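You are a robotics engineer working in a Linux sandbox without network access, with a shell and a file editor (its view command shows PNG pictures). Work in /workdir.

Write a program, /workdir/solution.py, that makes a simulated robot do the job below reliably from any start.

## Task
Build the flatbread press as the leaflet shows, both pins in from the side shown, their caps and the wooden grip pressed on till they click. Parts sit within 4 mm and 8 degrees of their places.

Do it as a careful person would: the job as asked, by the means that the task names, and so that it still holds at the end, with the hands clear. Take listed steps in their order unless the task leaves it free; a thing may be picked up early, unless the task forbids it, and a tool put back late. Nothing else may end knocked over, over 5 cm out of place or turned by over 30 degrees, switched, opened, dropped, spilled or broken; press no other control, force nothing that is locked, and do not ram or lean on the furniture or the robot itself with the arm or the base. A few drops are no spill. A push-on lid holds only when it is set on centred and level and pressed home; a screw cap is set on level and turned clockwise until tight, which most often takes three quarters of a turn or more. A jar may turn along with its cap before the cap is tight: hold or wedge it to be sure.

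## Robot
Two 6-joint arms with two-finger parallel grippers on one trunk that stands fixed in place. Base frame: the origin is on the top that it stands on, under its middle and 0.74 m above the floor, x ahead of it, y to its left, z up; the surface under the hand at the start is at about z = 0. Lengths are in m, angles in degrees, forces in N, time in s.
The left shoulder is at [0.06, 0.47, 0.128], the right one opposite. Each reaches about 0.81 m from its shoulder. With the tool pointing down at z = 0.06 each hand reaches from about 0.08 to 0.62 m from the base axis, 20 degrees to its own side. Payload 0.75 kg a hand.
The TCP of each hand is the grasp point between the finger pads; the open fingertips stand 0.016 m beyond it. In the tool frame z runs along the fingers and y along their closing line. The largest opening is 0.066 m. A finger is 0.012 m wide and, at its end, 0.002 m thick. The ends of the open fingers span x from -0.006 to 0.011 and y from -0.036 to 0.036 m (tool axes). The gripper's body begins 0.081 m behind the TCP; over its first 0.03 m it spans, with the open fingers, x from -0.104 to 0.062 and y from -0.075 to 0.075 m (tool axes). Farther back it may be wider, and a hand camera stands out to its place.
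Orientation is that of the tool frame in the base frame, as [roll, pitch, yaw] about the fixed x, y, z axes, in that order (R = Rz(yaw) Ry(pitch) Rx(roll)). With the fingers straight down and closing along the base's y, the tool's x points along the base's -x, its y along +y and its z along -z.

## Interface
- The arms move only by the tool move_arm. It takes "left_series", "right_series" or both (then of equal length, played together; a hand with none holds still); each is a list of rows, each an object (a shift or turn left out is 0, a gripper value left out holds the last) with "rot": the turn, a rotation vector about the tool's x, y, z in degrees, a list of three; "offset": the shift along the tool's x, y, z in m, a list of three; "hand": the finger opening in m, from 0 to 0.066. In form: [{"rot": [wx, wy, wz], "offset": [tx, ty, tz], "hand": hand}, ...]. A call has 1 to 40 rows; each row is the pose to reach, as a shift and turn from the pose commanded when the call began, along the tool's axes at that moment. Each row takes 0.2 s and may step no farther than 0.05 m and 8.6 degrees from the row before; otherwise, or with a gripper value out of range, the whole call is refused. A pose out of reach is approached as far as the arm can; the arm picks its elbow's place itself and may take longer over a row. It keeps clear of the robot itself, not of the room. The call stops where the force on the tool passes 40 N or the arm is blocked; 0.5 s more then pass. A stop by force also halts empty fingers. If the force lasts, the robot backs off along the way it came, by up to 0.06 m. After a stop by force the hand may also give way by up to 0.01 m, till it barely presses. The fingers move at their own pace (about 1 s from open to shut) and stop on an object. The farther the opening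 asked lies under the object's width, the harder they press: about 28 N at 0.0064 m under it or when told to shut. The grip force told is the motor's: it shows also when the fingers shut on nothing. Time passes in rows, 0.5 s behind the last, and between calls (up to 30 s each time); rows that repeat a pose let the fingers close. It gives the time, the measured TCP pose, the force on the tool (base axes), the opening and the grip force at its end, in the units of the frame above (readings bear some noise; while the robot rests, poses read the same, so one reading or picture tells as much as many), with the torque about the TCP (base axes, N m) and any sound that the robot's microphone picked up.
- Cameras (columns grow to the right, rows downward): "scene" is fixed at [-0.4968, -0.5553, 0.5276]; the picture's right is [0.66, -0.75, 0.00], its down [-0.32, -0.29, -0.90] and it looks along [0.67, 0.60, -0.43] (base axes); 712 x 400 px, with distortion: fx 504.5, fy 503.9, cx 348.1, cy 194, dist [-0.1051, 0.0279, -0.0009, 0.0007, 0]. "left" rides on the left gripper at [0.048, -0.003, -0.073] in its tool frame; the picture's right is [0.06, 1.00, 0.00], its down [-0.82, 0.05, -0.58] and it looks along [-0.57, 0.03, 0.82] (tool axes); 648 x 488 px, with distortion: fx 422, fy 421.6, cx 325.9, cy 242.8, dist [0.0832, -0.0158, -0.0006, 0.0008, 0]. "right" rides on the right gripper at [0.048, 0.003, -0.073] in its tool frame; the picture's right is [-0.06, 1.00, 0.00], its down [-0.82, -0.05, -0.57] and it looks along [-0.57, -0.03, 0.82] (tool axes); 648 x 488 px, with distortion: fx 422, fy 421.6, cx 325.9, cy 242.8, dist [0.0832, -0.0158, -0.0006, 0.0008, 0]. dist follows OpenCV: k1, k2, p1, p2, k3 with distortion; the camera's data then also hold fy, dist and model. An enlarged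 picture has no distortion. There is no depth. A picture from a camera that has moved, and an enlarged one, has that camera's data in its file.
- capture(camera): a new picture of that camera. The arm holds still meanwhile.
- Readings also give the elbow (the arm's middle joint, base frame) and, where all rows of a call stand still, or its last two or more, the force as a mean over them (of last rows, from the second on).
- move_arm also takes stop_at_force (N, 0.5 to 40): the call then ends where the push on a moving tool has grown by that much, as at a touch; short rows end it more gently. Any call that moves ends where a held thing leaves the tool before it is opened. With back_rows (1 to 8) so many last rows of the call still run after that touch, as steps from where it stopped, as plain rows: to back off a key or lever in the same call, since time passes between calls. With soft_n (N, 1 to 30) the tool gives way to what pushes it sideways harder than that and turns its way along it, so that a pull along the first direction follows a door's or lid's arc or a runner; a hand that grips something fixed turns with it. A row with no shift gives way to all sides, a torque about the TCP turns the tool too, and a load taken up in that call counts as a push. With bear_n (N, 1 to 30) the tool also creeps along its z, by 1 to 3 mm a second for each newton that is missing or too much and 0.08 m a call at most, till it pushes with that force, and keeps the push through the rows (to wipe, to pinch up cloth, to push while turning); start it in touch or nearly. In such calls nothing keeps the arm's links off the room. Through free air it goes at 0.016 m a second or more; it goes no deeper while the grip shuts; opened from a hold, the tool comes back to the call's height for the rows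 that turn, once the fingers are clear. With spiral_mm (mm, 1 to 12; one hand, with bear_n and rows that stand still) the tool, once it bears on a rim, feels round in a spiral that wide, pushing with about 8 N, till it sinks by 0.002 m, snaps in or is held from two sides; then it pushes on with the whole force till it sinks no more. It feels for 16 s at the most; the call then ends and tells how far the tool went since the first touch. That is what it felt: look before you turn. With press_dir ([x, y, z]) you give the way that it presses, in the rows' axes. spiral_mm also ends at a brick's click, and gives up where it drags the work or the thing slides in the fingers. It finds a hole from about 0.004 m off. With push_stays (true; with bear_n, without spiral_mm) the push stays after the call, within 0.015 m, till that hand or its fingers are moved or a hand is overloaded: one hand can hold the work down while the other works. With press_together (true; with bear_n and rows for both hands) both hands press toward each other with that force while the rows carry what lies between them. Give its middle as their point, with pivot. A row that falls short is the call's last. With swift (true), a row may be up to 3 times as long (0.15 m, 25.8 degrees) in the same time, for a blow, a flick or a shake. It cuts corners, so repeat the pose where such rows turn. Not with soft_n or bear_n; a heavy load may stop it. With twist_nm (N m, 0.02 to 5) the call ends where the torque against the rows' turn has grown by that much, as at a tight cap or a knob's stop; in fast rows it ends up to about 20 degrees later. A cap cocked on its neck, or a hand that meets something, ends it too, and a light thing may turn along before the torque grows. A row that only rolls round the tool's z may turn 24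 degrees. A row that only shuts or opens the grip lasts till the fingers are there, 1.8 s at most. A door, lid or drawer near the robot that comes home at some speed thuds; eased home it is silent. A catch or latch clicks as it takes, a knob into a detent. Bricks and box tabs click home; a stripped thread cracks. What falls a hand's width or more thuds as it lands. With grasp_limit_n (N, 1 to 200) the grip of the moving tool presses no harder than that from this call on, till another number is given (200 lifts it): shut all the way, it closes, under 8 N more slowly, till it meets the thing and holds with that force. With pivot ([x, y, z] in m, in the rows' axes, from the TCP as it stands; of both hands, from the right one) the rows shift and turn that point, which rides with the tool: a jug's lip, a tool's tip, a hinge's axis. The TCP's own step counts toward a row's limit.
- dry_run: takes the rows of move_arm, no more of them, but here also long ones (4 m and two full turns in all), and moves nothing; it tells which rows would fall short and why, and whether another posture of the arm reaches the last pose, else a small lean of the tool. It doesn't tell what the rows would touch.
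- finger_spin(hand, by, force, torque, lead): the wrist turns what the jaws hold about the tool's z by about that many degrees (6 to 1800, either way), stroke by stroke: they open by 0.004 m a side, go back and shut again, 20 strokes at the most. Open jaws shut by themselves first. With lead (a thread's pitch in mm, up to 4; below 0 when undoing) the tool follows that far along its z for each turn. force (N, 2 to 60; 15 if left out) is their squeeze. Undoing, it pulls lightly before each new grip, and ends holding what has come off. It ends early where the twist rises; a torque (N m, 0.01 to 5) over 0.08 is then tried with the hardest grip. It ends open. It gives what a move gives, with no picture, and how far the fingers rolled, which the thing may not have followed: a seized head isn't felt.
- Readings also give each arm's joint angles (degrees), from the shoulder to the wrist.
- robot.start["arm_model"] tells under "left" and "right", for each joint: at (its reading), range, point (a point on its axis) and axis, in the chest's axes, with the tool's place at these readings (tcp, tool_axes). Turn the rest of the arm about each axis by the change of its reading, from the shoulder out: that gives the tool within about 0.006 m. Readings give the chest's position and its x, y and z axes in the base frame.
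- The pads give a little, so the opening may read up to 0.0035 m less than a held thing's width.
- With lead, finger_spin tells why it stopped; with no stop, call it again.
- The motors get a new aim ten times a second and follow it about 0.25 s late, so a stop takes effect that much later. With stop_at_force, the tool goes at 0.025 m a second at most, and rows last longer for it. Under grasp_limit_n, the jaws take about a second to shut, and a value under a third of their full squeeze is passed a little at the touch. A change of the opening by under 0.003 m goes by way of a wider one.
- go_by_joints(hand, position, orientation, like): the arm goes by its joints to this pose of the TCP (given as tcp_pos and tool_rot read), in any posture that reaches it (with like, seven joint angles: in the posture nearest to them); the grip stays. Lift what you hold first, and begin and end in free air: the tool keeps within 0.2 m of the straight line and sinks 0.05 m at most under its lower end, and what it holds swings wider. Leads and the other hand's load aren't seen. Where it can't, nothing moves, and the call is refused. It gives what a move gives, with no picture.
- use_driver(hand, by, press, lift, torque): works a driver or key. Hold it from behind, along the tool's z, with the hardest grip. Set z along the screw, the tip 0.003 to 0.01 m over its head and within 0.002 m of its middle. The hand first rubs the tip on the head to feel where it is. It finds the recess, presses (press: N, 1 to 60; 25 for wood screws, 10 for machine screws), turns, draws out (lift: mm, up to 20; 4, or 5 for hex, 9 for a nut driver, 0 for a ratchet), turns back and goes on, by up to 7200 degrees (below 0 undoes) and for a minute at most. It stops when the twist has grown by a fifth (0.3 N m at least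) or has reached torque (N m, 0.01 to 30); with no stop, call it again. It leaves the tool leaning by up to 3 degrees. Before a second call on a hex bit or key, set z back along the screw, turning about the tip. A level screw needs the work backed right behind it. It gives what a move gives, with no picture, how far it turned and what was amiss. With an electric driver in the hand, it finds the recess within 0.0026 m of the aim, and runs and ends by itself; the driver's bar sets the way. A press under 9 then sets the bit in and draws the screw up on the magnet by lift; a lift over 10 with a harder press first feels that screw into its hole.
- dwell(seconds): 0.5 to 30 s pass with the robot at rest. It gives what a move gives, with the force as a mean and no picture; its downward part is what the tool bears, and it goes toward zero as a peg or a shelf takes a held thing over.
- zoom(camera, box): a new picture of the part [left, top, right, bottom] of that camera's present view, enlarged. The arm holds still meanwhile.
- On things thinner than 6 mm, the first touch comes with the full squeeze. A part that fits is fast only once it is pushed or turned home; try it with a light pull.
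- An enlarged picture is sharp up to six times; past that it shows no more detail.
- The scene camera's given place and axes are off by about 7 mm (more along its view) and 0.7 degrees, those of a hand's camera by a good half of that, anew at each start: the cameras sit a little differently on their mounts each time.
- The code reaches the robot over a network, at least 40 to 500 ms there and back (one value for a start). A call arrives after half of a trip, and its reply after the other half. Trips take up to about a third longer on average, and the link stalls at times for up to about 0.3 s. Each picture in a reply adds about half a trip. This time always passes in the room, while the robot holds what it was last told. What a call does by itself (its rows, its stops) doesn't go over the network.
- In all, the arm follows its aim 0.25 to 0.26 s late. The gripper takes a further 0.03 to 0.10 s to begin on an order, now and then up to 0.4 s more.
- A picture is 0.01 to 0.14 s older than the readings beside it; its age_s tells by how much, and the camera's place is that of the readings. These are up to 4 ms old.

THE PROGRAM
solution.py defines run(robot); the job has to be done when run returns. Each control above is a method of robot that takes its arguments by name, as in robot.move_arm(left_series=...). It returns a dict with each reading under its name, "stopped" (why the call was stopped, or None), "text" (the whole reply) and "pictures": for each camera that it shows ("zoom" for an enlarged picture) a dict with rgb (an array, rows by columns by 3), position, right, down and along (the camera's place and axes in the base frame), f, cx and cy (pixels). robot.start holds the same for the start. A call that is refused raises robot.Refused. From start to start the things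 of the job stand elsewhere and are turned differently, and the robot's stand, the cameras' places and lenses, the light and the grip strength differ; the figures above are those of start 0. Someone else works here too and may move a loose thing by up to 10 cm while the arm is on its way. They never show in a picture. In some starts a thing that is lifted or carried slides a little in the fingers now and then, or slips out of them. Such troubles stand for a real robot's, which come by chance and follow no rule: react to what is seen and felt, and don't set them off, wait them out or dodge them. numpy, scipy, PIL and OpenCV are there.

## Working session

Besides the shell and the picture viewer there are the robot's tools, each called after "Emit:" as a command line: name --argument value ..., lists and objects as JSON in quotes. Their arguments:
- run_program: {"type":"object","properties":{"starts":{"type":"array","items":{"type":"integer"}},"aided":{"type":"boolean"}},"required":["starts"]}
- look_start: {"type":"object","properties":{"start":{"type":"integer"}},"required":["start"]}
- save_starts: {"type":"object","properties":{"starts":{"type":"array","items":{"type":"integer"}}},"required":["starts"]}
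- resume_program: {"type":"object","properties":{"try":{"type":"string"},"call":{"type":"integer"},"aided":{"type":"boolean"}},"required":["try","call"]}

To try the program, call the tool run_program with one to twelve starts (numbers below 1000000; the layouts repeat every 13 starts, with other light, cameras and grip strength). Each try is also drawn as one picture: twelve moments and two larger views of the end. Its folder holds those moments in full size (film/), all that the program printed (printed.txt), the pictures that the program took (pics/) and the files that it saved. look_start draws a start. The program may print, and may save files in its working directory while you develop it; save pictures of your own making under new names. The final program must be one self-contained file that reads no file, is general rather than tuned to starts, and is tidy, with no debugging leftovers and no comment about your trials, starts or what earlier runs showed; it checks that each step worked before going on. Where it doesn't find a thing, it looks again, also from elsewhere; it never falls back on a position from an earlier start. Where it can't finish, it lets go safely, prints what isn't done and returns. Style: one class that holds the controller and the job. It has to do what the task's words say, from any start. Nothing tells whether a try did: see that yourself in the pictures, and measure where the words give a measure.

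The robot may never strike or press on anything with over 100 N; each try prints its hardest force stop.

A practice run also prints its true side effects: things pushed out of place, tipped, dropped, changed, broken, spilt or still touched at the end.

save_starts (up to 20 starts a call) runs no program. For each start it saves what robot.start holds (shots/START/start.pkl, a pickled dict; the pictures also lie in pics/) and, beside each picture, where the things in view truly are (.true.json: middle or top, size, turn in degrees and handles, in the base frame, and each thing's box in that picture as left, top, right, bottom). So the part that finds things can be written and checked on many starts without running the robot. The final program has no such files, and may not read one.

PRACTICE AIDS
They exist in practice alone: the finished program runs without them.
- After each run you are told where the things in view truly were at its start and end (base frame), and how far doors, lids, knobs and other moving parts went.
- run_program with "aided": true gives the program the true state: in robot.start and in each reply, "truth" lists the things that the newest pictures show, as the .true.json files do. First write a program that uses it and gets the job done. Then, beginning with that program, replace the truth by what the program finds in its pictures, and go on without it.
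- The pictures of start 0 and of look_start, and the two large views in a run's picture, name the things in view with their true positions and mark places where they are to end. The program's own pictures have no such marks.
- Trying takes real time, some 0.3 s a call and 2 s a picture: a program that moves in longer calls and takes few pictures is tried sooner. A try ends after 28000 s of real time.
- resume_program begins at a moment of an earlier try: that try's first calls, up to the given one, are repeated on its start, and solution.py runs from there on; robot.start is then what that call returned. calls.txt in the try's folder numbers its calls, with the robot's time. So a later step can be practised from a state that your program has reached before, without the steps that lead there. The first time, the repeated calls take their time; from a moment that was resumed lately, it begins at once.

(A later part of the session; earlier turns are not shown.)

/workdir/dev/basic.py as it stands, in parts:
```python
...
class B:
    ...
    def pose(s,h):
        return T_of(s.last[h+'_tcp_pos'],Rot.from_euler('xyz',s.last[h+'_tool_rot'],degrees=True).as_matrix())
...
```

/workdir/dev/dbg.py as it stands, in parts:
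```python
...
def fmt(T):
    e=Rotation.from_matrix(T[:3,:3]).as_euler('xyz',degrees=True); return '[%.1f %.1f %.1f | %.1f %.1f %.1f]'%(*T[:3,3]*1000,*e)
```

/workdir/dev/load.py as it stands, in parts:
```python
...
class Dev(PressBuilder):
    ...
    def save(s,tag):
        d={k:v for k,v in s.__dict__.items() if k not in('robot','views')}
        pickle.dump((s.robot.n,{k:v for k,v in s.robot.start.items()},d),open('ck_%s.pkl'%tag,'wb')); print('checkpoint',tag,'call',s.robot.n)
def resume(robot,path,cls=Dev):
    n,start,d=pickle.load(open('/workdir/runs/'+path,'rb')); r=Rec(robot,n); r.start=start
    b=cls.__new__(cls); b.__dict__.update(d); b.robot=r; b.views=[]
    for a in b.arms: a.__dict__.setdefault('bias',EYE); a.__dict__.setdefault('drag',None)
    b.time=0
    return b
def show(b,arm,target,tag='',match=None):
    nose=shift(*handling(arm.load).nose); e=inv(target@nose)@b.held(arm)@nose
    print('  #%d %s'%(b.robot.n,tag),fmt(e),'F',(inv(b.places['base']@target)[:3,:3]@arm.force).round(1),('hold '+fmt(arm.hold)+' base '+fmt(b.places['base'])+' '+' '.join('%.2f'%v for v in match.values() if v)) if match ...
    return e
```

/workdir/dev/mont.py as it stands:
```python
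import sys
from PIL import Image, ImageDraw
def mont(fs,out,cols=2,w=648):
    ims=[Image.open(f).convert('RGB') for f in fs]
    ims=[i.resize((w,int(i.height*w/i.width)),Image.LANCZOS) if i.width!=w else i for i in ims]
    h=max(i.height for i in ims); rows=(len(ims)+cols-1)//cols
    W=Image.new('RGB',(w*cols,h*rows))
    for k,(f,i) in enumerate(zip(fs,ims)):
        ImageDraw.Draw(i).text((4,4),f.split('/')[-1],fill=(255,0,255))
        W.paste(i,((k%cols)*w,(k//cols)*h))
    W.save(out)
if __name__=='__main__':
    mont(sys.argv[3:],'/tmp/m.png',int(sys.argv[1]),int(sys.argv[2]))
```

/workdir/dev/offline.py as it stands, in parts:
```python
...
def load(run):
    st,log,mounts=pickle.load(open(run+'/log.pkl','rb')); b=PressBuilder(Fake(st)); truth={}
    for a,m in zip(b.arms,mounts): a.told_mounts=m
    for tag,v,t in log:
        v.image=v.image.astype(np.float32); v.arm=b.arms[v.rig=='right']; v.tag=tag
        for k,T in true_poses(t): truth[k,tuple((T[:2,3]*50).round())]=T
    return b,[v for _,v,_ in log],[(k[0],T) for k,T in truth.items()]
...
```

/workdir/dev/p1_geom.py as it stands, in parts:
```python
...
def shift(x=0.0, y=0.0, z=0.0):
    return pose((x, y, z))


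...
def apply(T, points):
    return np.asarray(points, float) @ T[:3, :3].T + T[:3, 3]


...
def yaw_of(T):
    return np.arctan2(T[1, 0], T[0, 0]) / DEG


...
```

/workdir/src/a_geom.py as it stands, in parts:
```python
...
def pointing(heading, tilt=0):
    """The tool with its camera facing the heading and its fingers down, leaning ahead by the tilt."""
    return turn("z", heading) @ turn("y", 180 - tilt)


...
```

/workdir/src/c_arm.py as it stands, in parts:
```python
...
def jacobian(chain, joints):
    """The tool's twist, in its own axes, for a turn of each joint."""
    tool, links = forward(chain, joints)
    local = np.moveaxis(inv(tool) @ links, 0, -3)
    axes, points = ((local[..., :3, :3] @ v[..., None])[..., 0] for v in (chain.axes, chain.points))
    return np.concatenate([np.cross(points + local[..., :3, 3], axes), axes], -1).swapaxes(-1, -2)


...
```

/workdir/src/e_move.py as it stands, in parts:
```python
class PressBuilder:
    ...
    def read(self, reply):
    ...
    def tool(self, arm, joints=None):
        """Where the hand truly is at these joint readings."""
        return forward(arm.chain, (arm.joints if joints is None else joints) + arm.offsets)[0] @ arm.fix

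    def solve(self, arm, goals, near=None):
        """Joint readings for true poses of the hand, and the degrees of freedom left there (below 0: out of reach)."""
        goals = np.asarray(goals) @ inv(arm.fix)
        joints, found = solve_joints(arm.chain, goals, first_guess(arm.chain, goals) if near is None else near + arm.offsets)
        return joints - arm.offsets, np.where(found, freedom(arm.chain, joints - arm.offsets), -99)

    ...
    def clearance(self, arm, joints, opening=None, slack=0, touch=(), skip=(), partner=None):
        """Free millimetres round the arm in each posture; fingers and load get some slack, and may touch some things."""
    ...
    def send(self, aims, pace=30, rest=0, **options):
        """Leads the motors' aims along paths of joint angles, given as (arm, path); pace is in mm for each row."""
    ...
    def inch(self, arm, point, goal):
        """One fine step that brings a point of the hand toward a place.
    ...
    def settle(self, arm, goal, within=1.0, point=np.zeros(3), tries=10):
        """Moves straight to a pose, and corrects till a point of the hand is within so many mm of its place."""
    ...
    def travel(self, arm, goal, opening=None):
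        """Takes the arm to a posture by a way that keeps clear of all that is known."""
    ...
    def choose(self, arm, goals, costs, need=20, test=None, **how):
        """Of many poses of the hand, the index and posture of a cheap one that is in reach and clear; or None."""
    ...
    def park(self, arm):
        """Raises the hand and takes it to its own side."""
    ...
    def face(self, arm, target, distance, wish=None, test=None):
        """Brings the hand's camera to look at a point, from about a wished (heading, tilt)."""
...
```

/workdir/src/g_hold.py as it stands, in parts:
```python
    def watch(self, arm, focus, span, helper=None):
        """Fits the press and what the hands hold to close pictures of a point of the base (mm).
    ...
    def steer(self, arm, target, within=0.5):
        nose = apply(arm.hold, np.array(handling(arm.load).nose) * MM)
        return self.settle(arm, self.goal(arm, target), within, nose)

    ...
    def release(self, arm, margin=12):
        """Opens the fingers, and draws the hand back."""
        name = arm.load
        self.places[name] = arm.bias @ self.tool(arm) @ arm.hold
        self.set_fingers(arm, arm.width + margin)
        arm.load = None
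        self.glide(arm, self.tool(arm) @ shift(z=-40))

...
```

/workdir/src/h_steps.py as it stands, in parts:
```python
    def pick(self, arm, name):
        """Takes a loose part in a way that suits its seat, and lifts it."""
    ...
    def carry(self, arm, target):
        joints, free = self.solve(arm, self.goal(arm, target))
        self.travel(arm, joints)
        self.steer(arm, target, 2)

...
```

View /tmp/m.png

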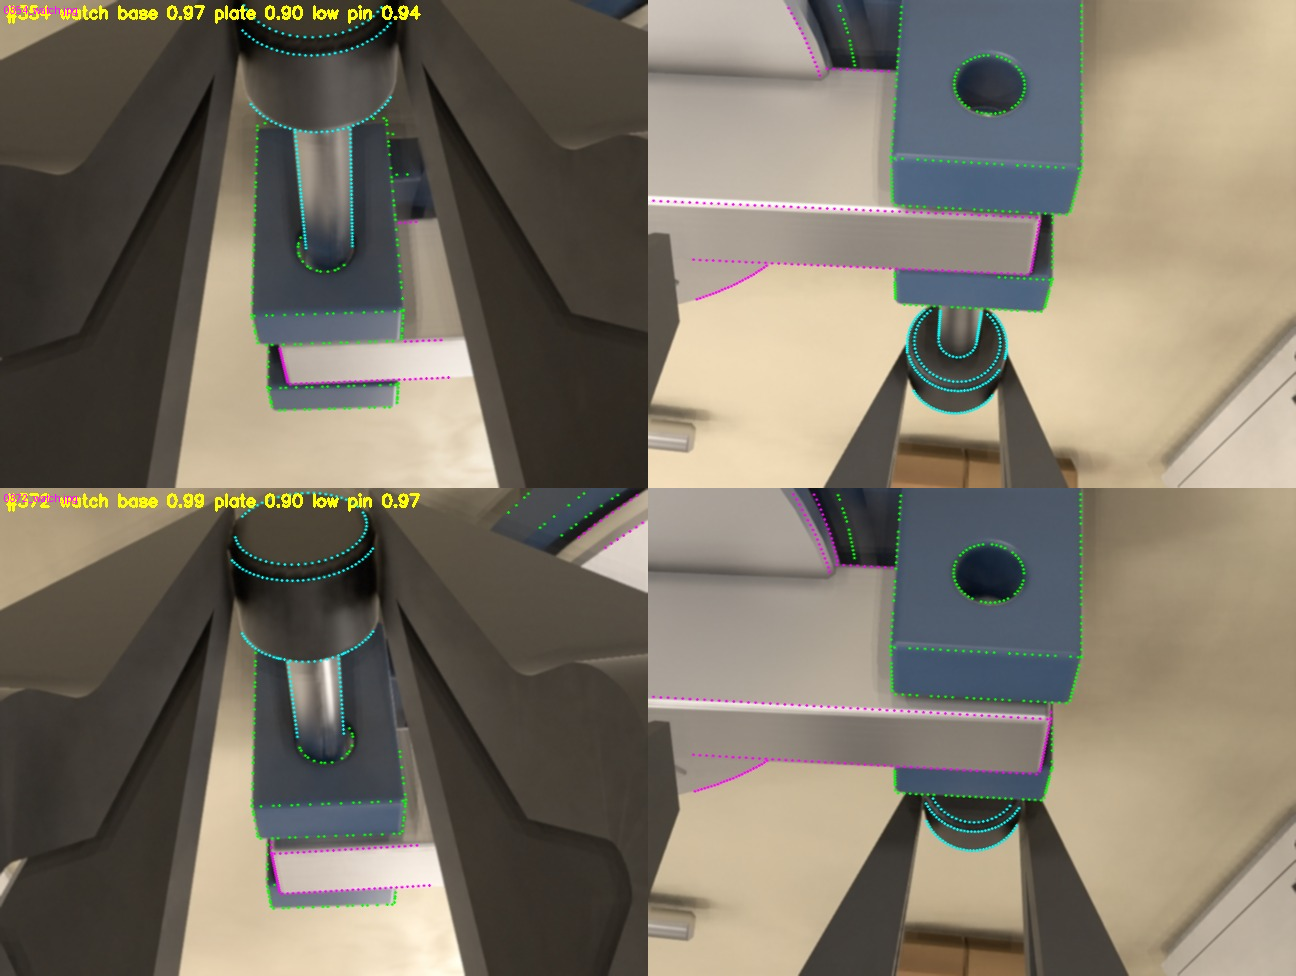

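```bash
cd /workdir; cat > solution.py <<'EOF'
exec(open('/workdir/dev/load.py').read())
def run(robot):
    b=resume(robot,'025_start3/ck_mouth.pkl')
    L,R=b.arms
    S=SEATS['low pin']; nose=np.array([PIN_TIP*MM,0,0])
    def look(span=80):
        m=b.watch(R,(FORK,-CHEEK,LOW_HOLE),span,L); return show(b,R,S,'look',m)
    def step(x,p):
        b.inch(R,apply(R.hold,p),apply(b.places['base']@S@shift(x),p)); return show(b,R,S,'step %g'%x)
    step(-52,nose); look()
    for k,x in enumerate((-49,-46,-43,-40,-37,-33,-29,-25,-21,-17,-13,-9,-5,-2)):
        step(x,0*nose)
        if k%2:
            e=look()
            if e[0,3]/MM<x-5: break
    b.save('pin_in')
EOF
```

```text
(no output)
```

Emit:
resume_program --try "025_start3" --call 339 --aided true

```text
start 3: the program ran to its end; ended at 588 s after 31 calls; force stops 0; side effects: pr pin0 is still touched; picture: runs/026_start3/film.png
truly, at the start (base frame, m): press base middle [0.191, -0.023, 0.033], turned -96.0 degrees; press plate middle [0.26, 0.329, 0.013], turned -103.0 degrees; press lever middle [0.124, -0.165, 0.008], turned -100.0 degrees; hinge pin middle [0.058, -0.276, 0.016], turned 0.0 degrees; hinge pin middle [0.122, -0.276, 0.016], turned 0.0 degrees; wooden grip middle [0.341, -0.208, 0.012], turned -97.0 degrees; pin cap middle [0.03, 0.128, 0.01], turned -42.0 degrees; pin cap middle [0.147, 0.188, 0.01], turned -20.0 degrees
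truly, at the end (base frame, m): press base middle [0.229, 0.013, 0.033], turned -89.0 degrees; press plate middle [0.243, 0.012, 0.033], turned -88.0 degrees; press lever middle [0.124, -0.165, 0.008], turned -100.0 degrees; hinge pin middle [0.325, 0.012, 0.034], turned -2.0 degrees; hinge pin middle [0.122, -0.276, 0.016], turned 0.0 degrees; wooden grip middle [0.341, -0.208, 0.012], turned -97.0 degrees; pin cap middle [0.03, 0.128, 0.01], turned -42.0 degrees; pin cap middle [0.147, 0.188, 0.01], turned -20.0 degrees; leaflet middle [0.512, 0.0, 0.133], turned -93.0 degrees
  #340 step -52 [-52.4 0.9 -0.6 | -0.3 -0.7 -0.3] F [-8.1  5.  -0.2] 
  #342 look [-52.5 1.0 1.5 | -0.3 -2.1 -0.3] F [-8.1  5.  -0.2] hold [-0.8 0.1 11.5 | 179.7 -13.0 -179.4] base [230.2 8.9 1.5 | -0.4 0.3 0.1] 0.94 0.90 0.95
  #343 step -49 [-49.2 -0.4 2.3 | -0.3 -2.2 -0.3] F [-8.2  5.5 -0.4] 
  #344 step -46 [-46.7 -0.7 2.2 | -0.3 -2.1 -0.2] F [-8.5  5.  -0.6] 
  #346 look [-47.0 -0.5 1.4 | -0.3 -1.3 -0.2] F [-8.5  5.  -0.6] hold [-1.6 0.0 12.4 | 179.7 -13.5 -179.5] base [230.3 9.6 1.0 | -0.3 0.3 0.1] 0.95 0.89 0.94
  #347 step -43 [-43.0 -0.3 1.6 | -0.4 -1.4 -0.2] F [-9.1  5.6 -0.4] 
  #348 step -40 [-40.5 -0.2 1.2 | -0.4 -1.2 -0.1] F [-9.3  5.4 -0.3] 
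  #350 look [-41.1 -0.4 1.1 | -0.5 -1.0 -0.3] F [-9.3  5.4 -0.3] hold [-1.5 0.0 12.3 | 179.7 -13.7 -179.4] base [229.8 9.5 1.1 | -0.3 0.4 0.1] 0.96 0.89 0.95
  #351 step -37 [-38.4 0.3 0.3 | -0.4 -0.8 -0.3] F [-11.5   6.    0.6] 
  #352 step -33 [-34.9 -0.5 -0.1 | -0.4 -0.7 -0.4] F [-9.1  5.4 -0.5] 
  #354 look [-34.9 0.8 1.2 | -0.6 -1.9 0.6] F [-9.1  5.4 -0.5] hold [-1.6 0.1 12.4 | 179.8 -12.4 179.7] base [229.9 9.3 1.4 | -0.2 0.5 0.2] 0.97 0.84 0.94
  #355 step -29 [-29.1 0.6 1.4 | -0.7 -2.1 0.5] F [-9.7  5.4 -0.5] 
  #356 step -25 [-24.9 0.8 1.2 | -0.7 -2.1 0.5] F [-10.2   5.4  -0.8] 
  #358 look [-25.2 0.8 0.9 | -0.6 -1.7 0.5] F [-10.2   5.4  -0.8] hold [-1.4 0.1 12.2 | 179.8 -13.0 179.7] base [229.9 8.8 1.2 | -0.4 0.4 0.1] 0.97 0.85 0.95
  #359 step -21 [-21.1 0.5 1.6 | -0.6 -1.7 0.5] F [-9.8  5.2 -1.1] 
  #360 step -17 [-17.3 0.7 1.4 | -0.6 -1.7 0.6] F [-9.8  6.1 -0.2] 
  #362 look [-17.2 0.7 1.0 | -0.2 -1.3 0.5] F [-9.8  6.1 -0.2] hold [-1.4 0.1 12.2 | 179.7 -13.4 179.7] base [230.3 8.5 0.6 | -0.5 -0.0 0.2] 0.96 0.89 0.96
  #363 step -13 [-13.4 0.7 1.2 | -0.3 -1.3 0.6] F [-10.4   5.   -0.6] 
  #364 step -9 [-8.8 0.5 1.1 | -0.3 -1.4 0.5] F [-10.1   6.4   0. ] 
  #366 look [-9.1 0.5 1.7 | -0.2 -1.8 0.4] F [-10.1   6.4   0. ] hold [-1.4 0.0 12.1 | 179.7 -13.1 179.9] base [230.2 8.3 0.3 | -0.6 -0.1 0.2] 0.96 0.90 0.94
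  #367 step -5 [-4.5 0.3 1.8 | -0.2 -1.8 0.4] F [-9.8  5.5 -0.5] 
  #368 step -2 [-1.2 0.4 2.0 | -0.2 -1.8 0.4] F [-10.3   5.6  -0.5] 
  #370 look [-1.4 0.6 1.9 | -0.1 -1.8 0.4] F [-10.3   5.6  -0.5] hold [-1.7 0.0 12.4 | 179.6 -12.9 179.9] base [230.3 8.8 0.3 | -0.5 -0.3 0.1] 0.97 0.92 0.95
checkpoint pin_in call 370
```

```bash
cd /workdir; cat > solution.py <<'EOF'
exec(open('/workdir/dev/load.py').read())
def run(robot):
    b=resume(robot,'026_start3/ck_pin_in.pkl')
    L,R=b.arms
    b.release(R); b.mounted.append('low pin')
    def rel(n): return fmt(inv(b.places['base']@SEATS[n])@b.places[n])
    print(b.watch(R,(FORK,0,LOW_HOLE),100,L),rel('low pin'),rel('plate'))
    b.park(R)
    b.pick(L,'low cap'); print(fmt(L.hold),L.width)
    S=SEATS['low cap']; nose=np.array([9*MM,0,0])
    b.carry(L,S@shift(-30))
    print(b.face(R,apply(b.places['base'],(FORK*MM,0.03,0.035)),0.17,(yaw_of(b.places['base'])+45,5)))
    b.save('cap')
    def look(span=80):
        m=b.watch(L,(FORK,CHEEK+12,LOW_HOLE),span,R); e=show(b,L,S,'look',m); print('     pin',rel('low pin')); return e
    def step(x,p):
        b.inch(L,apply(L.hold,p),apply(b.places['base']@S@shift(x,0,-0.6),p)); return show(b,L,S,'step %g'%x)
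    look(130)
    b.steer(L,S@shift(-26),2); look()
    for x in (-22,-19,-17,-15,-14): step(x,nose)
    for k in range(6):
        e=look()
        if norm(e[1:3,3]-(0,-0.6*MM))<0.5*MM: break
        step(-13.5,nose); step(-13,nose)
    b.save('mouth')
    for x in (-9,-7,-5,-3):
        step(x,nose); look()
EOF
```

```text
(no output)
```

Emit:
resume_program --try "026_start3" --call 370 --aided true

```text
start 3: the program ran to its end; ended at 650 s after 47 calls; force stops 0; side effects: pr cap0 is still touched; picture: runs/027_start3/film.png
truly, at the start (base frame, m): press base middle [0.191, -0.023, 0.033], turned -96.0 degrees; press plate middle [0.26, 0.329, 0.013], turned -103.0 degrees; press lever middle [0.124, -0.165, 0.008], turned -100.0 degrees; hinge pin middle [0.058, -0.276, 0.016], turned 0.0 degrees; hinge pin middle [0.122, -0.276, 0.016], turned 0.0 degrees; wooden grip middle [0.341, -0.208, 0.012], turned -97.0 degrees; pin cap middle [0.03, 0.128, 0.01], turned -42.0 degrees; pin cap middle [0.147, 0.188, 0.01], turned -20.0 degrees
truly, at the end (base frame, m): press base middle [0.229, 0.013, 0.033], turned -89.0 degrees; press plate middle [0.243, 0.012, 0.033], turned -88.0 degrees; press lever middle [0.124, -0.165, 0.008], turned -100.0 degrees; hinge pin middle [0.325, 0.01, 0.033], turned 0.0 degrees; hinge pin middle [0.122, -0.276, 0.016], turned 0.0 degrees; wooden grip middle [0.341, -0.208, 0.012], turned -97.0 degrees; pin cap middle [0.325, 0.05, 0.033], turned 0.0 degrees; pin cap middle [0.147, 0.188, 0.01], turned -20.0 degrees; leaflet middle [0.512, 0.0, 0.133], turned -93.0 degrees
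{'base': np.float64(0.9032772188464987), 'plate': np.float64(0.8616803278688523), 'low pin': np.float64(0.9444897959183672), 'left': np.float64(0.0), 'right': np.float64(0.0)} [-1.1 0.2 -0.6 | -0.0 -1.0 0.3] [-0.6 -1.1 0.0 | -0.2 -0.2 1.0]
[3.4 -0.0 11.3 | 179.7 -30.3 179.7] 18.5
True
checkpoint cap call 393
  #395 look [-33.0 -0.8 -2.2 | -0.4 -0.1 1.3] F [0.4 0.5 2.7] hold [4.8 0.2 10.3 | 179.9 -30.1 178.6] base [229.0 10.4 -0.8 | -0.1 -0.2 0.2] 0.91 0.98 0.91 0.94
     pin [-1.6 0.2 -0.7 | 0.0 0.5 0.3]
  #398 look [-26.0 -0.5 0.1 | -0.1 -0.1 0.2] F [-7.2 -4.9  1. ] hold [4.8 0.2 10.3 | -180.0 -29.9 178.2] base [229.1 10.6 -0.7 | -0.3 -0.3 0.2] 0.94 0.97 0.92 0.95
     pin [-1.6 0.3 -0.5 | -0.0 1.0 -0.1]
  #399 step -22 [-22.0 -0.5 -1.5 | -0.2 -0.0 0.1] F [-8.2 -5.   1.7] 
  #400 step -19 [-18.6 0.9 -1.5 | -0.1 -0.1 0.1] F [-8.1 -5.5  1.3] 
  #401 step -17 [-17.2 0.5 -0.0 | -0.0 -0.0 0.0] F [-8.3 -5.5  0.3] 
  #402 step -15 [-14.6 -0.1 -0.7 | 0.1 -0.3 0.1] F [-2.5  0.8  3.1] 
  #403 step -14 [-14.1 0.5 -0.8 | -0.1 -0.0 0.1] F [-8.1 -5.7  0.1] 
  #405 look [-13.8 0.1 -0.8 | -0.1 -0.2 -0.1] F [-8.1 -5.7  0. ] hold [4.9 0.2 10.2 | 179.7 -29.8 178.5] base [229.4 11.0 -0.7 | -0.2 -0.1 0.2] 0.96 0.95 0.93 0.96
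     pin [-1.8 0.6 -0.1 | 0.0 0.9 0.1]
checkpoint mouth call 405
  #406 step -9 [-8.7 -1.1 -0.2 | -0.2 -0.2 -0.1] F [-8.2 -5.4  0.6] 
  #408 look [-8.7 -1.1 -0.6 | -0.3 -0.2 -0.6] F [-8.2 -5.4  0.6] hold [5.0 0.1 9.9 | 179.2 -30.0 179.1] base [229.3 11.2 -0.8 | 0.0 -0.2 0.2] 0.96 0.96 0.96 0.98
     pin [-1.5 0.2 -0.7 | 0.0 0.5 0.6]
  #409 step -7 [-6.9 0.2 -0.2 | -0.4 -0.1 -0.7] F [-7.7 -6.4  0.3] 
  #411 look [-6.8 -0.1 -1.1 | -0.2 -0.2 -0.8] F [-7.7 -6.4  0.3] hold [5.0 0.1 9.9 | 179.1 -29.9 179.4] base [229.2 11.6 -0.4 | -0.0 -0.0 0.1] 0.94 0.98 0.93 0.96
     pin [-1.6 0.3 -0.7 | 0.0 0.5 0.5]
  #412 step -5 [-4.5 0.1 -0.6 | -0.0 -0.6 -0.5] F [1.1 0.9 4.3] 
  #414 look [-4.6 -0.2 -0.9 | 0.4 -0.9 -0.2] F [1.1 0.9 4.3] hold [5.0 0.1 9.9 | 179.2 -29.8 179.3] base [229.2 12.3 0.1 | 0.1 0.3 -0.2] 0.93 0.98 0.97 0.97
     pin [-3.2 0.3 -0.6 | -0.0 -0.2 -0.2]
  #415 step -3 [-3.1 -0.4 -1.2 | 0.1 -0.5 -0.5] F [-9.1 -6.4  1.1] 
  #417 look [-2.9 -0.2 -1.3 | -0.2 -0.5 -0.8] F [-9.1 -6.4  1.2] hold [5.1 0.1 9.8 | 178.9 -29.8 179.5] base [229.1 12.3 -0.1 | 0.2 0.1 -0.1] 0.92 0.99 0.95 0.99
     pin [-3.8 0.4 -0.5 | -0.0 -0.0 -0.3]
```

```bash
cd /workdir; python3 dev/mont.py 1 1296 runs/027_start3/ov/0405_watch.jpg runs/027_start3/ov/0417_watch.jpg
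```

```text
(no output)
```

View /tmp/m.png

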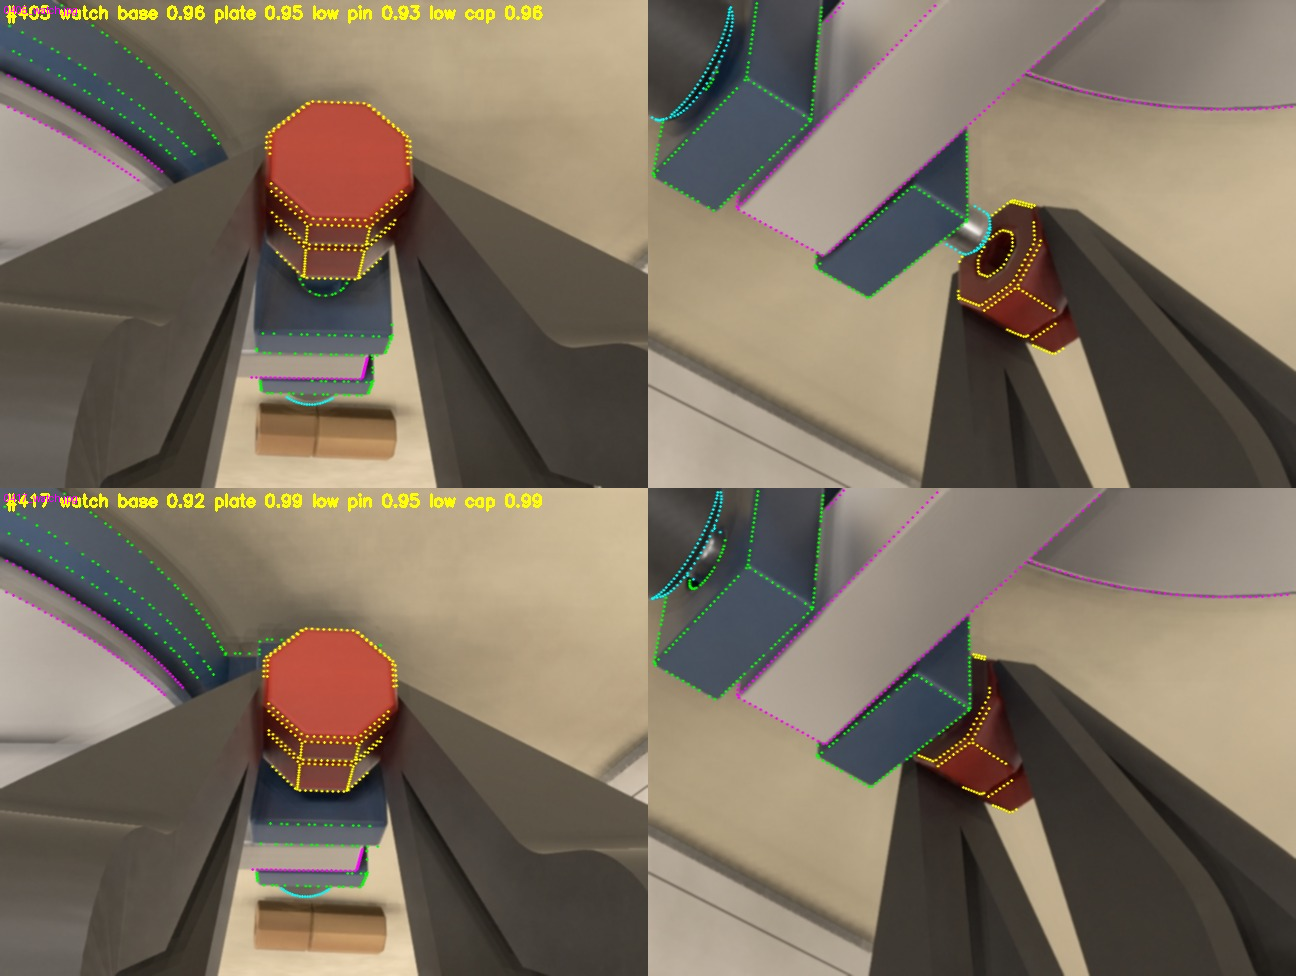

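```bash
cd /workdir; cat > solution.py <<'EOF'
exec(open('/workdir/dev/load.py').read())
def lean(arm,b,joints,push,point):
    force=b.tool(arm,joints)[:3,:3].T@push
    return jacobian(arm.chain,joints).T@np.r_[force,np.cross(point,force)]/STIFFNESS
def run(robot):
    b=resume(robot,'027_start3/ck_mouth.pkl')
    L,R=b.arms
    def rel(n): return fmt(inv(b.places['base']@SEATS[n])@b.places[n])
    S=SEATS['low cap']; nose=np.array([9*MM,0,0])
    def look(span=80):
        m=b.watch(L,(FORK,0,LOW_HOLE),span,R); e=show(b,L,S,'look',m); print('     pin',rel('low pin'),'R',R.force,'tip',(apply(inv(b.places['base']@SEATS['low pin'])@R.bias@b.tool(R),TIP)/MM).round(1)); return e
    def step(x,p):
        b.inch(L,apply(L.hold,p),apply(b.places['base']@S@shift(x,0,-0.6),p)); return show(b,L,S,'step %g'%x)
    TIP=np.array([-0.9,0,16])*MM
    step(-9,nose); step(-7,nose); look()
    H=lambda back,h,t: inv(R.bias)@b.places['base']@SEATS['low pin']@shift(-8-back,0,-0.6)@pointing(h,t)@pose(-TIP)
    st=list(product((0,15,-15),(35,40,45,50,55,60,65)))
    goals=np.array([H(0,h,t) for h,t in st]); j,free=b.solve(R,goals)
    cl=b.clearance(R,j,8,touch=('low pin',))
    for s,f,c in zip(st,free,cl): print(s,round(f),round(c))
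    k,j=b.choose(R,goals,np.array([abs(h)/15+t/20 for h,t in st]),need=14,opening=8,touch=('low pin',),slack=5)
    print(st[k])
    b.travel(R,b.solve(R,H(25,*st[k]),j)[0],8)
    b.settle(R,H(14,*st[k]),1.5,TIP); look(110)
    for back in (10,7,4,2,1): b.inch(R,TIP,apply(H(back,*st[k]),TIP))
    look(110)
    b.save('braced')
    d=(b.places['base']@SEATS['low pin'])[:3,0]
    a0={a.hand:a.aim for a in b.arms}
    for F in (4,8,12,16,20,25,30):
        b.send([(L,(a0['left']+lean(L,b,L.joints,-F*d,apply(L.hold,(0,0,0))))[None]),(R,(a0['right']+lean(R,b,R.joints,F*d,TIP))[None])],2,rest=1)
        print('F',F); look(110)
        if 'click' in b.heard: break
    print(b.robot.last['text'])
EOF
```

```text
(no output)
```

Emit:
resume_program --try "027_start3" --call 405 --aided true

```text
start 3: the program ran to its end; ended at 690 s after 40 calls; force stops 1, the hardest at 44 N; side effects: pr pin0 is still touched; pr cap0 is still touched; picture: runs/028_start3/film.png
truly, at the start (base frame, m): press base middle [0.191, -0.023, 0.033], turned -96.0 degrees; press plate middle [0.26, 0.329, 0.013], turned -103.0 degrees; press lever middle [0.124, -0.165, 0.008], turned -100.0 degrees; hinge pin middle [0.058, -0.276, 0.016], turned 0.0 degrees; hinge pin middle [0.122, -0.276, 0.016], turned 0.0 degrees; wooden grip middle [0.341, -0.208, 0.012], turned -97.0 degrees; pin cap middle [0.03, 0.128, 0.01], turned -42.0 degrees; pin cap middle [0.147, 0.188, 0.01], turned -20.0 degrees
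truly, at the end (base frame, m): press base middle [0.229, 0.013, 0.033], turned -89.0 degrees; press plate middle [0.244, 0.012, 0.033], turned -88.0 degrees; press lever middle [0.124, -0.165, 0.008], turned -100.0 degrees; hinge pin middle [0.326, 0.014, 0.034], turned 1.0 degrees; hinge pin middle [0.122, -0.276, 0.016], turned 0.0 degrees; wooden grip middle [0.341, -0.208, 0.012], turned -97.0 degrees; pin cap middle [0.325, 0.047, 0.034], turned 2.0 degrees; pin cap middle [0.147, 0.188, 0.01], turned -20.0 degrees; leaflet middle [0.512, 0.0, 0.133], turned -93.0 degrees
-0.2] 0.89 1.00 0.94 0.97
     pin [-1.2 0.8 0.3 | -0.0 -0.8 0.6] R [ -1.4 -19.6   2.3] tip [-10.   -5.9   0.2]
F 16
  #436 look [-0.3 -0.0 -0.1 | 1.8 -0.7 -1.0] F [-23.1  -2.3   0.4] hold [5.0 0.1 10.0 | 179.1 -30.1 179.7] base [229.2 12.0 -0.4 | 0.4 0.3 -0.3] 0.87 1.00 0.97 0.98
     pin [-1.3 0.5 0.4 | 0.0 -1.0 -0.6] R [ -0.2 -23.3   3.7] tip [-9.9 -7.   0. ]
F 20
  #439 look [-0.5 -0.0 0.1 | 2.4 -0.6 -0.5] F [-26.   -0.5   4.1] hold [5.1 0.0 10.0 | 179.8 -29.8 178.8] base [229.2 11.3 -0.4 | 0.1 0.5 -0.2] 0.87 0.99 0.98 0.98
     pin [-1.2 -0.0 0.1 | 0.0 -0.9 -0.4] R [ -0.6 -31.2   0.8] tip [-10.   -9.1   0. ]
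F 25
  #442 look [-0.7 0.0 -0.0 | 3.2 -0.7 -0.2] F [-36.3  -3.5   3.8] hold [6.0 -0.0 9.4 | -179.5 -29.8 178.2] base [229.2 11.3 -0.4 | -0.0 0.5 -0.2] 0.89 1.00 0.95 0.95
     pin [-1.0 -0.4 0.0 | 0.0 -1.0 -0.0] R [ -3.1 -39.1  -0.2] tip [-9.9 -9.9  0.1]
   #443 stopped: stopped in row 4 (left hand): the force on the tool passed its limit at 44 N (the readings are from after the stop); the commanded pose is now the measured one
   #443 heard: pop
F 30
  #445 look [-0.8 -0.0 -0.1 | 3.4 -0.3 0.1] F [4.4 2.7 1. ] hold [6.1 0.0 9.4 | -179.2 -30.1 178.2] base [229.5 11.1 -0.3 | -0.1 0.5 -0.0] 0.90 1.00 0.97 0.97
     pin [-0.9 -0.6 -0.1 | -0.0 -0.8 0.1] R [-2.3 -3.3  1.1] tip [-10.9 -11.3   0.2]
t: 688.6
left_tcp_pos: [0.3232, 0.0454, 0.041]
left_tool_rot: [176.3, 28.8, 85.8]
left_contact_force: [2.7, -4.4, 1.0]
left_moment: [0.07, 0.02, 0.05]
left_grip_width: 0.0186
left_grip_force: 33.3
left_joint angles: [51.9, 22.1, 0.0, 101.9, 28.8, 34.9, -62.1]
left_elbow: [0.1607, 0.3384, 0.3847]
right_tcp_pos: [0.3335, -0.0287, 0.0454]
right_tool_rot: [-173.4, 33.3, -83.4]
right_contact_force: [-2.3, -3.3, 1.1]
right_moment: [0.01, 0.08, -0.05]
right_grip_width: 0.0078
right_grip_force: 0.0
right_joint angles: [51.5, 23.5, 0.0, 100.6, 35.5, 31.6, -69.8]
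right_elbow: [0.1684, -0.3358, 0.3828]
right hand out of reach, approached as far as the arm can: row 4 (row 4: the arm would meet the other arm; short by 0.004 m and 0.0 degrees)
left joints allow a turn about the tool's z of: [110.0, -230.0]
right joints allow a turn about the tool's z of: [240.0, -100.0]
chest position: [-0.0, 0.0001, 0.128]
chest axes: [[1.0, 0.0, 0.0], [0.0, 1.0, 0.0], [0.0, 0.0, 1.0]]
heard: pop
stops so far: 1, the hardest at 44 N
stopped in row 4 (left hand): the force on the tool passed its limit at 44 N (the readings are from after the stop); the commanded pose is now the measured one
```

```bash
cd /workdir; head -48 runs/028_start3/printed.txt | cut -c1-200; ls runs/028_start3/ov; python3 dev/mont.py 1 1296 runs/028_start3/ov/0424_watch.jpg runs/028_start3/ov/0445_watch.jpg
```

```text
  #406 step -9 [-8.7 -0.8 -0.4 | -0.2 -0.2 -0.1] F [-8.5 -4.7  0.8] 
  #407 step -7 [-7.1 0.1 -0.1 | -0.1 -0.2 -0.2] F [-8.7 -5.7  0.9] 
  #409 look [-7.1 -0.0 -1.2 | -0.4 -0.3 -0.9] F [-8.7 -5.7  0.9] hold [4.9 0.2 10.2 | 179.1 -29.8 179.1] base [229.2 11.0 -0.8 | -0.1 -0.2 0.2] 0.90 1.00 0.95 0.97
     pin [-1.6 0.2 -0.7 | -0.0 -0.0 0.9] R [-0.9 -2.1  0.2] tip [ 9.2 54.3 77.3]
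(0, 35) 20 17
(0, 40) 18 17
(0, 45) 17 17
(0, 50) 18 17
(0, 55) 9 17
(0, 60) -1 17
(0, 65) -8 10
(15, 35) 32 13
(15, 40) 31 16
(15, 45) 31 16
(15, 50) 33 16
(15, 55) 26 16
(15, 60) 19 16
(15, 65) 13 9
(-15, 35) 10 14
(-15, 40) 5 15
(-15, 45) 2 15
(-15, 50) 1 15
(-15, 55) -19 15
(-15, 60) -31 14
(-15, 65) -38 10
(0, 35)
  #417 look [-4.2 0.1 -1.2 | 0.2 -1.0 -0.7] F [-4.7 -2.7  0.5] hold [4.9 0.1 10.2 | 179.2 -29.9 179.0] base [229.2 12.9 0.3 | 0.6 0.3 0.1] 0.95 1.00 0.97 0.94
     pin [-4.2 0.6 -0.4 | -0.0 -1.0 0.1] R [-5.4 -5.9  0.3] tip [-22.8   1.8  -1.6]
  #424 look [-5.4 -0.2 -0.6 | -0.4 -1.1 -1.2] F [-4.  -2.1  1. ] hold [5.0 0.1 10.0 | 178.5 -29.5 179.5] base [229.4 11.3 -0.5 | 0.3 0.1 0.1] 0.93 1.00 0.98 0.96
     pin [-1.4 0.7 -0.4 | 0.0 -0.8 -0.3] R [-7.5 -7.1  0.9] tip [-10.6  -1.7  -0.8]
checkpoint braced call 424
F 4
  #427 look [-1.9 -1.5 0.0 | 0.5 -0.4 -1.2] F [-6.1 -1.7 -0. ] hold [5.1 0.1 9.8 | 178.8 -30.2 179.8] base [229.4 11.5 -0.2 | 0.2 0.3 0.1] 0.88 1.00 0.98 0.97
     pin [-1.1 0.5 -0.4 | 0.0 -0.8 -0.3] R [ -6.2 -12.6   1.2] tip [-10.3  -3.4  -0.1]
   #428 heard: snap
F 8
  #430 look [-0.6 -1.1 0.4 | 0.7 -0.8 -1.1] F [-9.7 -1.8 -1.1] hold [5.1 0.1 9.9 | 178.7 -30.3 179.9] base [229.2 11.6 -0.3 | 0.4 0.2 -0.3] 0.90 1.00 0.99 0.98
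     pin [-1.1 0.5 0.1 | -0.0 -0.7 0.1] R [ -4.9 -17.3   0.3] tip [-10.   -5.2   0.2]
F 12
  #433 look [-0.3 -0.4 0.1 | 1.2 -0.4 -1.1] F [-15.1  -1.2   0.8] hold [5.0 0.1 10.0 | 178.8 -30.5 179.8] base [229.4 11.8 -0.4 | 0.3 0.2 -0.2] 0.89 1.00 0.94 0.97
     pin [-1.2 0.8 0.3 | -0.0 -0.8 0.6] R [ -1.4 -19.6   2.3] tip [-10.   -5.9   0.2]
F 16
  #436 look [-0.3 -0.0 -0.1 | 1.8 -0.7 -1.0] F [-23.1  -2.3   0.4] hold [5.0 0.1 10.0 | 179.1 -30.1 179.7] base [229.2 12.0 -0.4 | 0.4 0.3 -0.3] 0.87 1.00 0.97 0.98
     pin [-1.3 0.5 0.4 | 0.0 -1.0 -0.6] R [ -0.2 -23.3   3.7] tip [-9.9 -7.   0. ]
F 20
  #439 look [-0.5 -0.0 0.1 | 2.4 -0.6 -0.5] F [-26.   -0.5   4.1] hold [5.1 0.0 10.0 | 179.8 -29.8 178.8] base [229.2 11.3 -0.4 | 0.1 0.5 -0.2] 0.87 0.99 0.98 0.98
     pin [-1.2 -0.0 0.1 | 0.0 -0.9 -0.4] R [ -0.6 -31.2   0.8] tip [-10.   -9.1   0. ]
F 25
0409_watch.jpg
0417_watch.jpg
0424_watch.jpg
0427_watch.jpg
0430_watch.jpg
0433_watch.jpg
0436_watch.jpg
0439_watch.jpg
0442_watch.jpg
0445_watch.jpg
```

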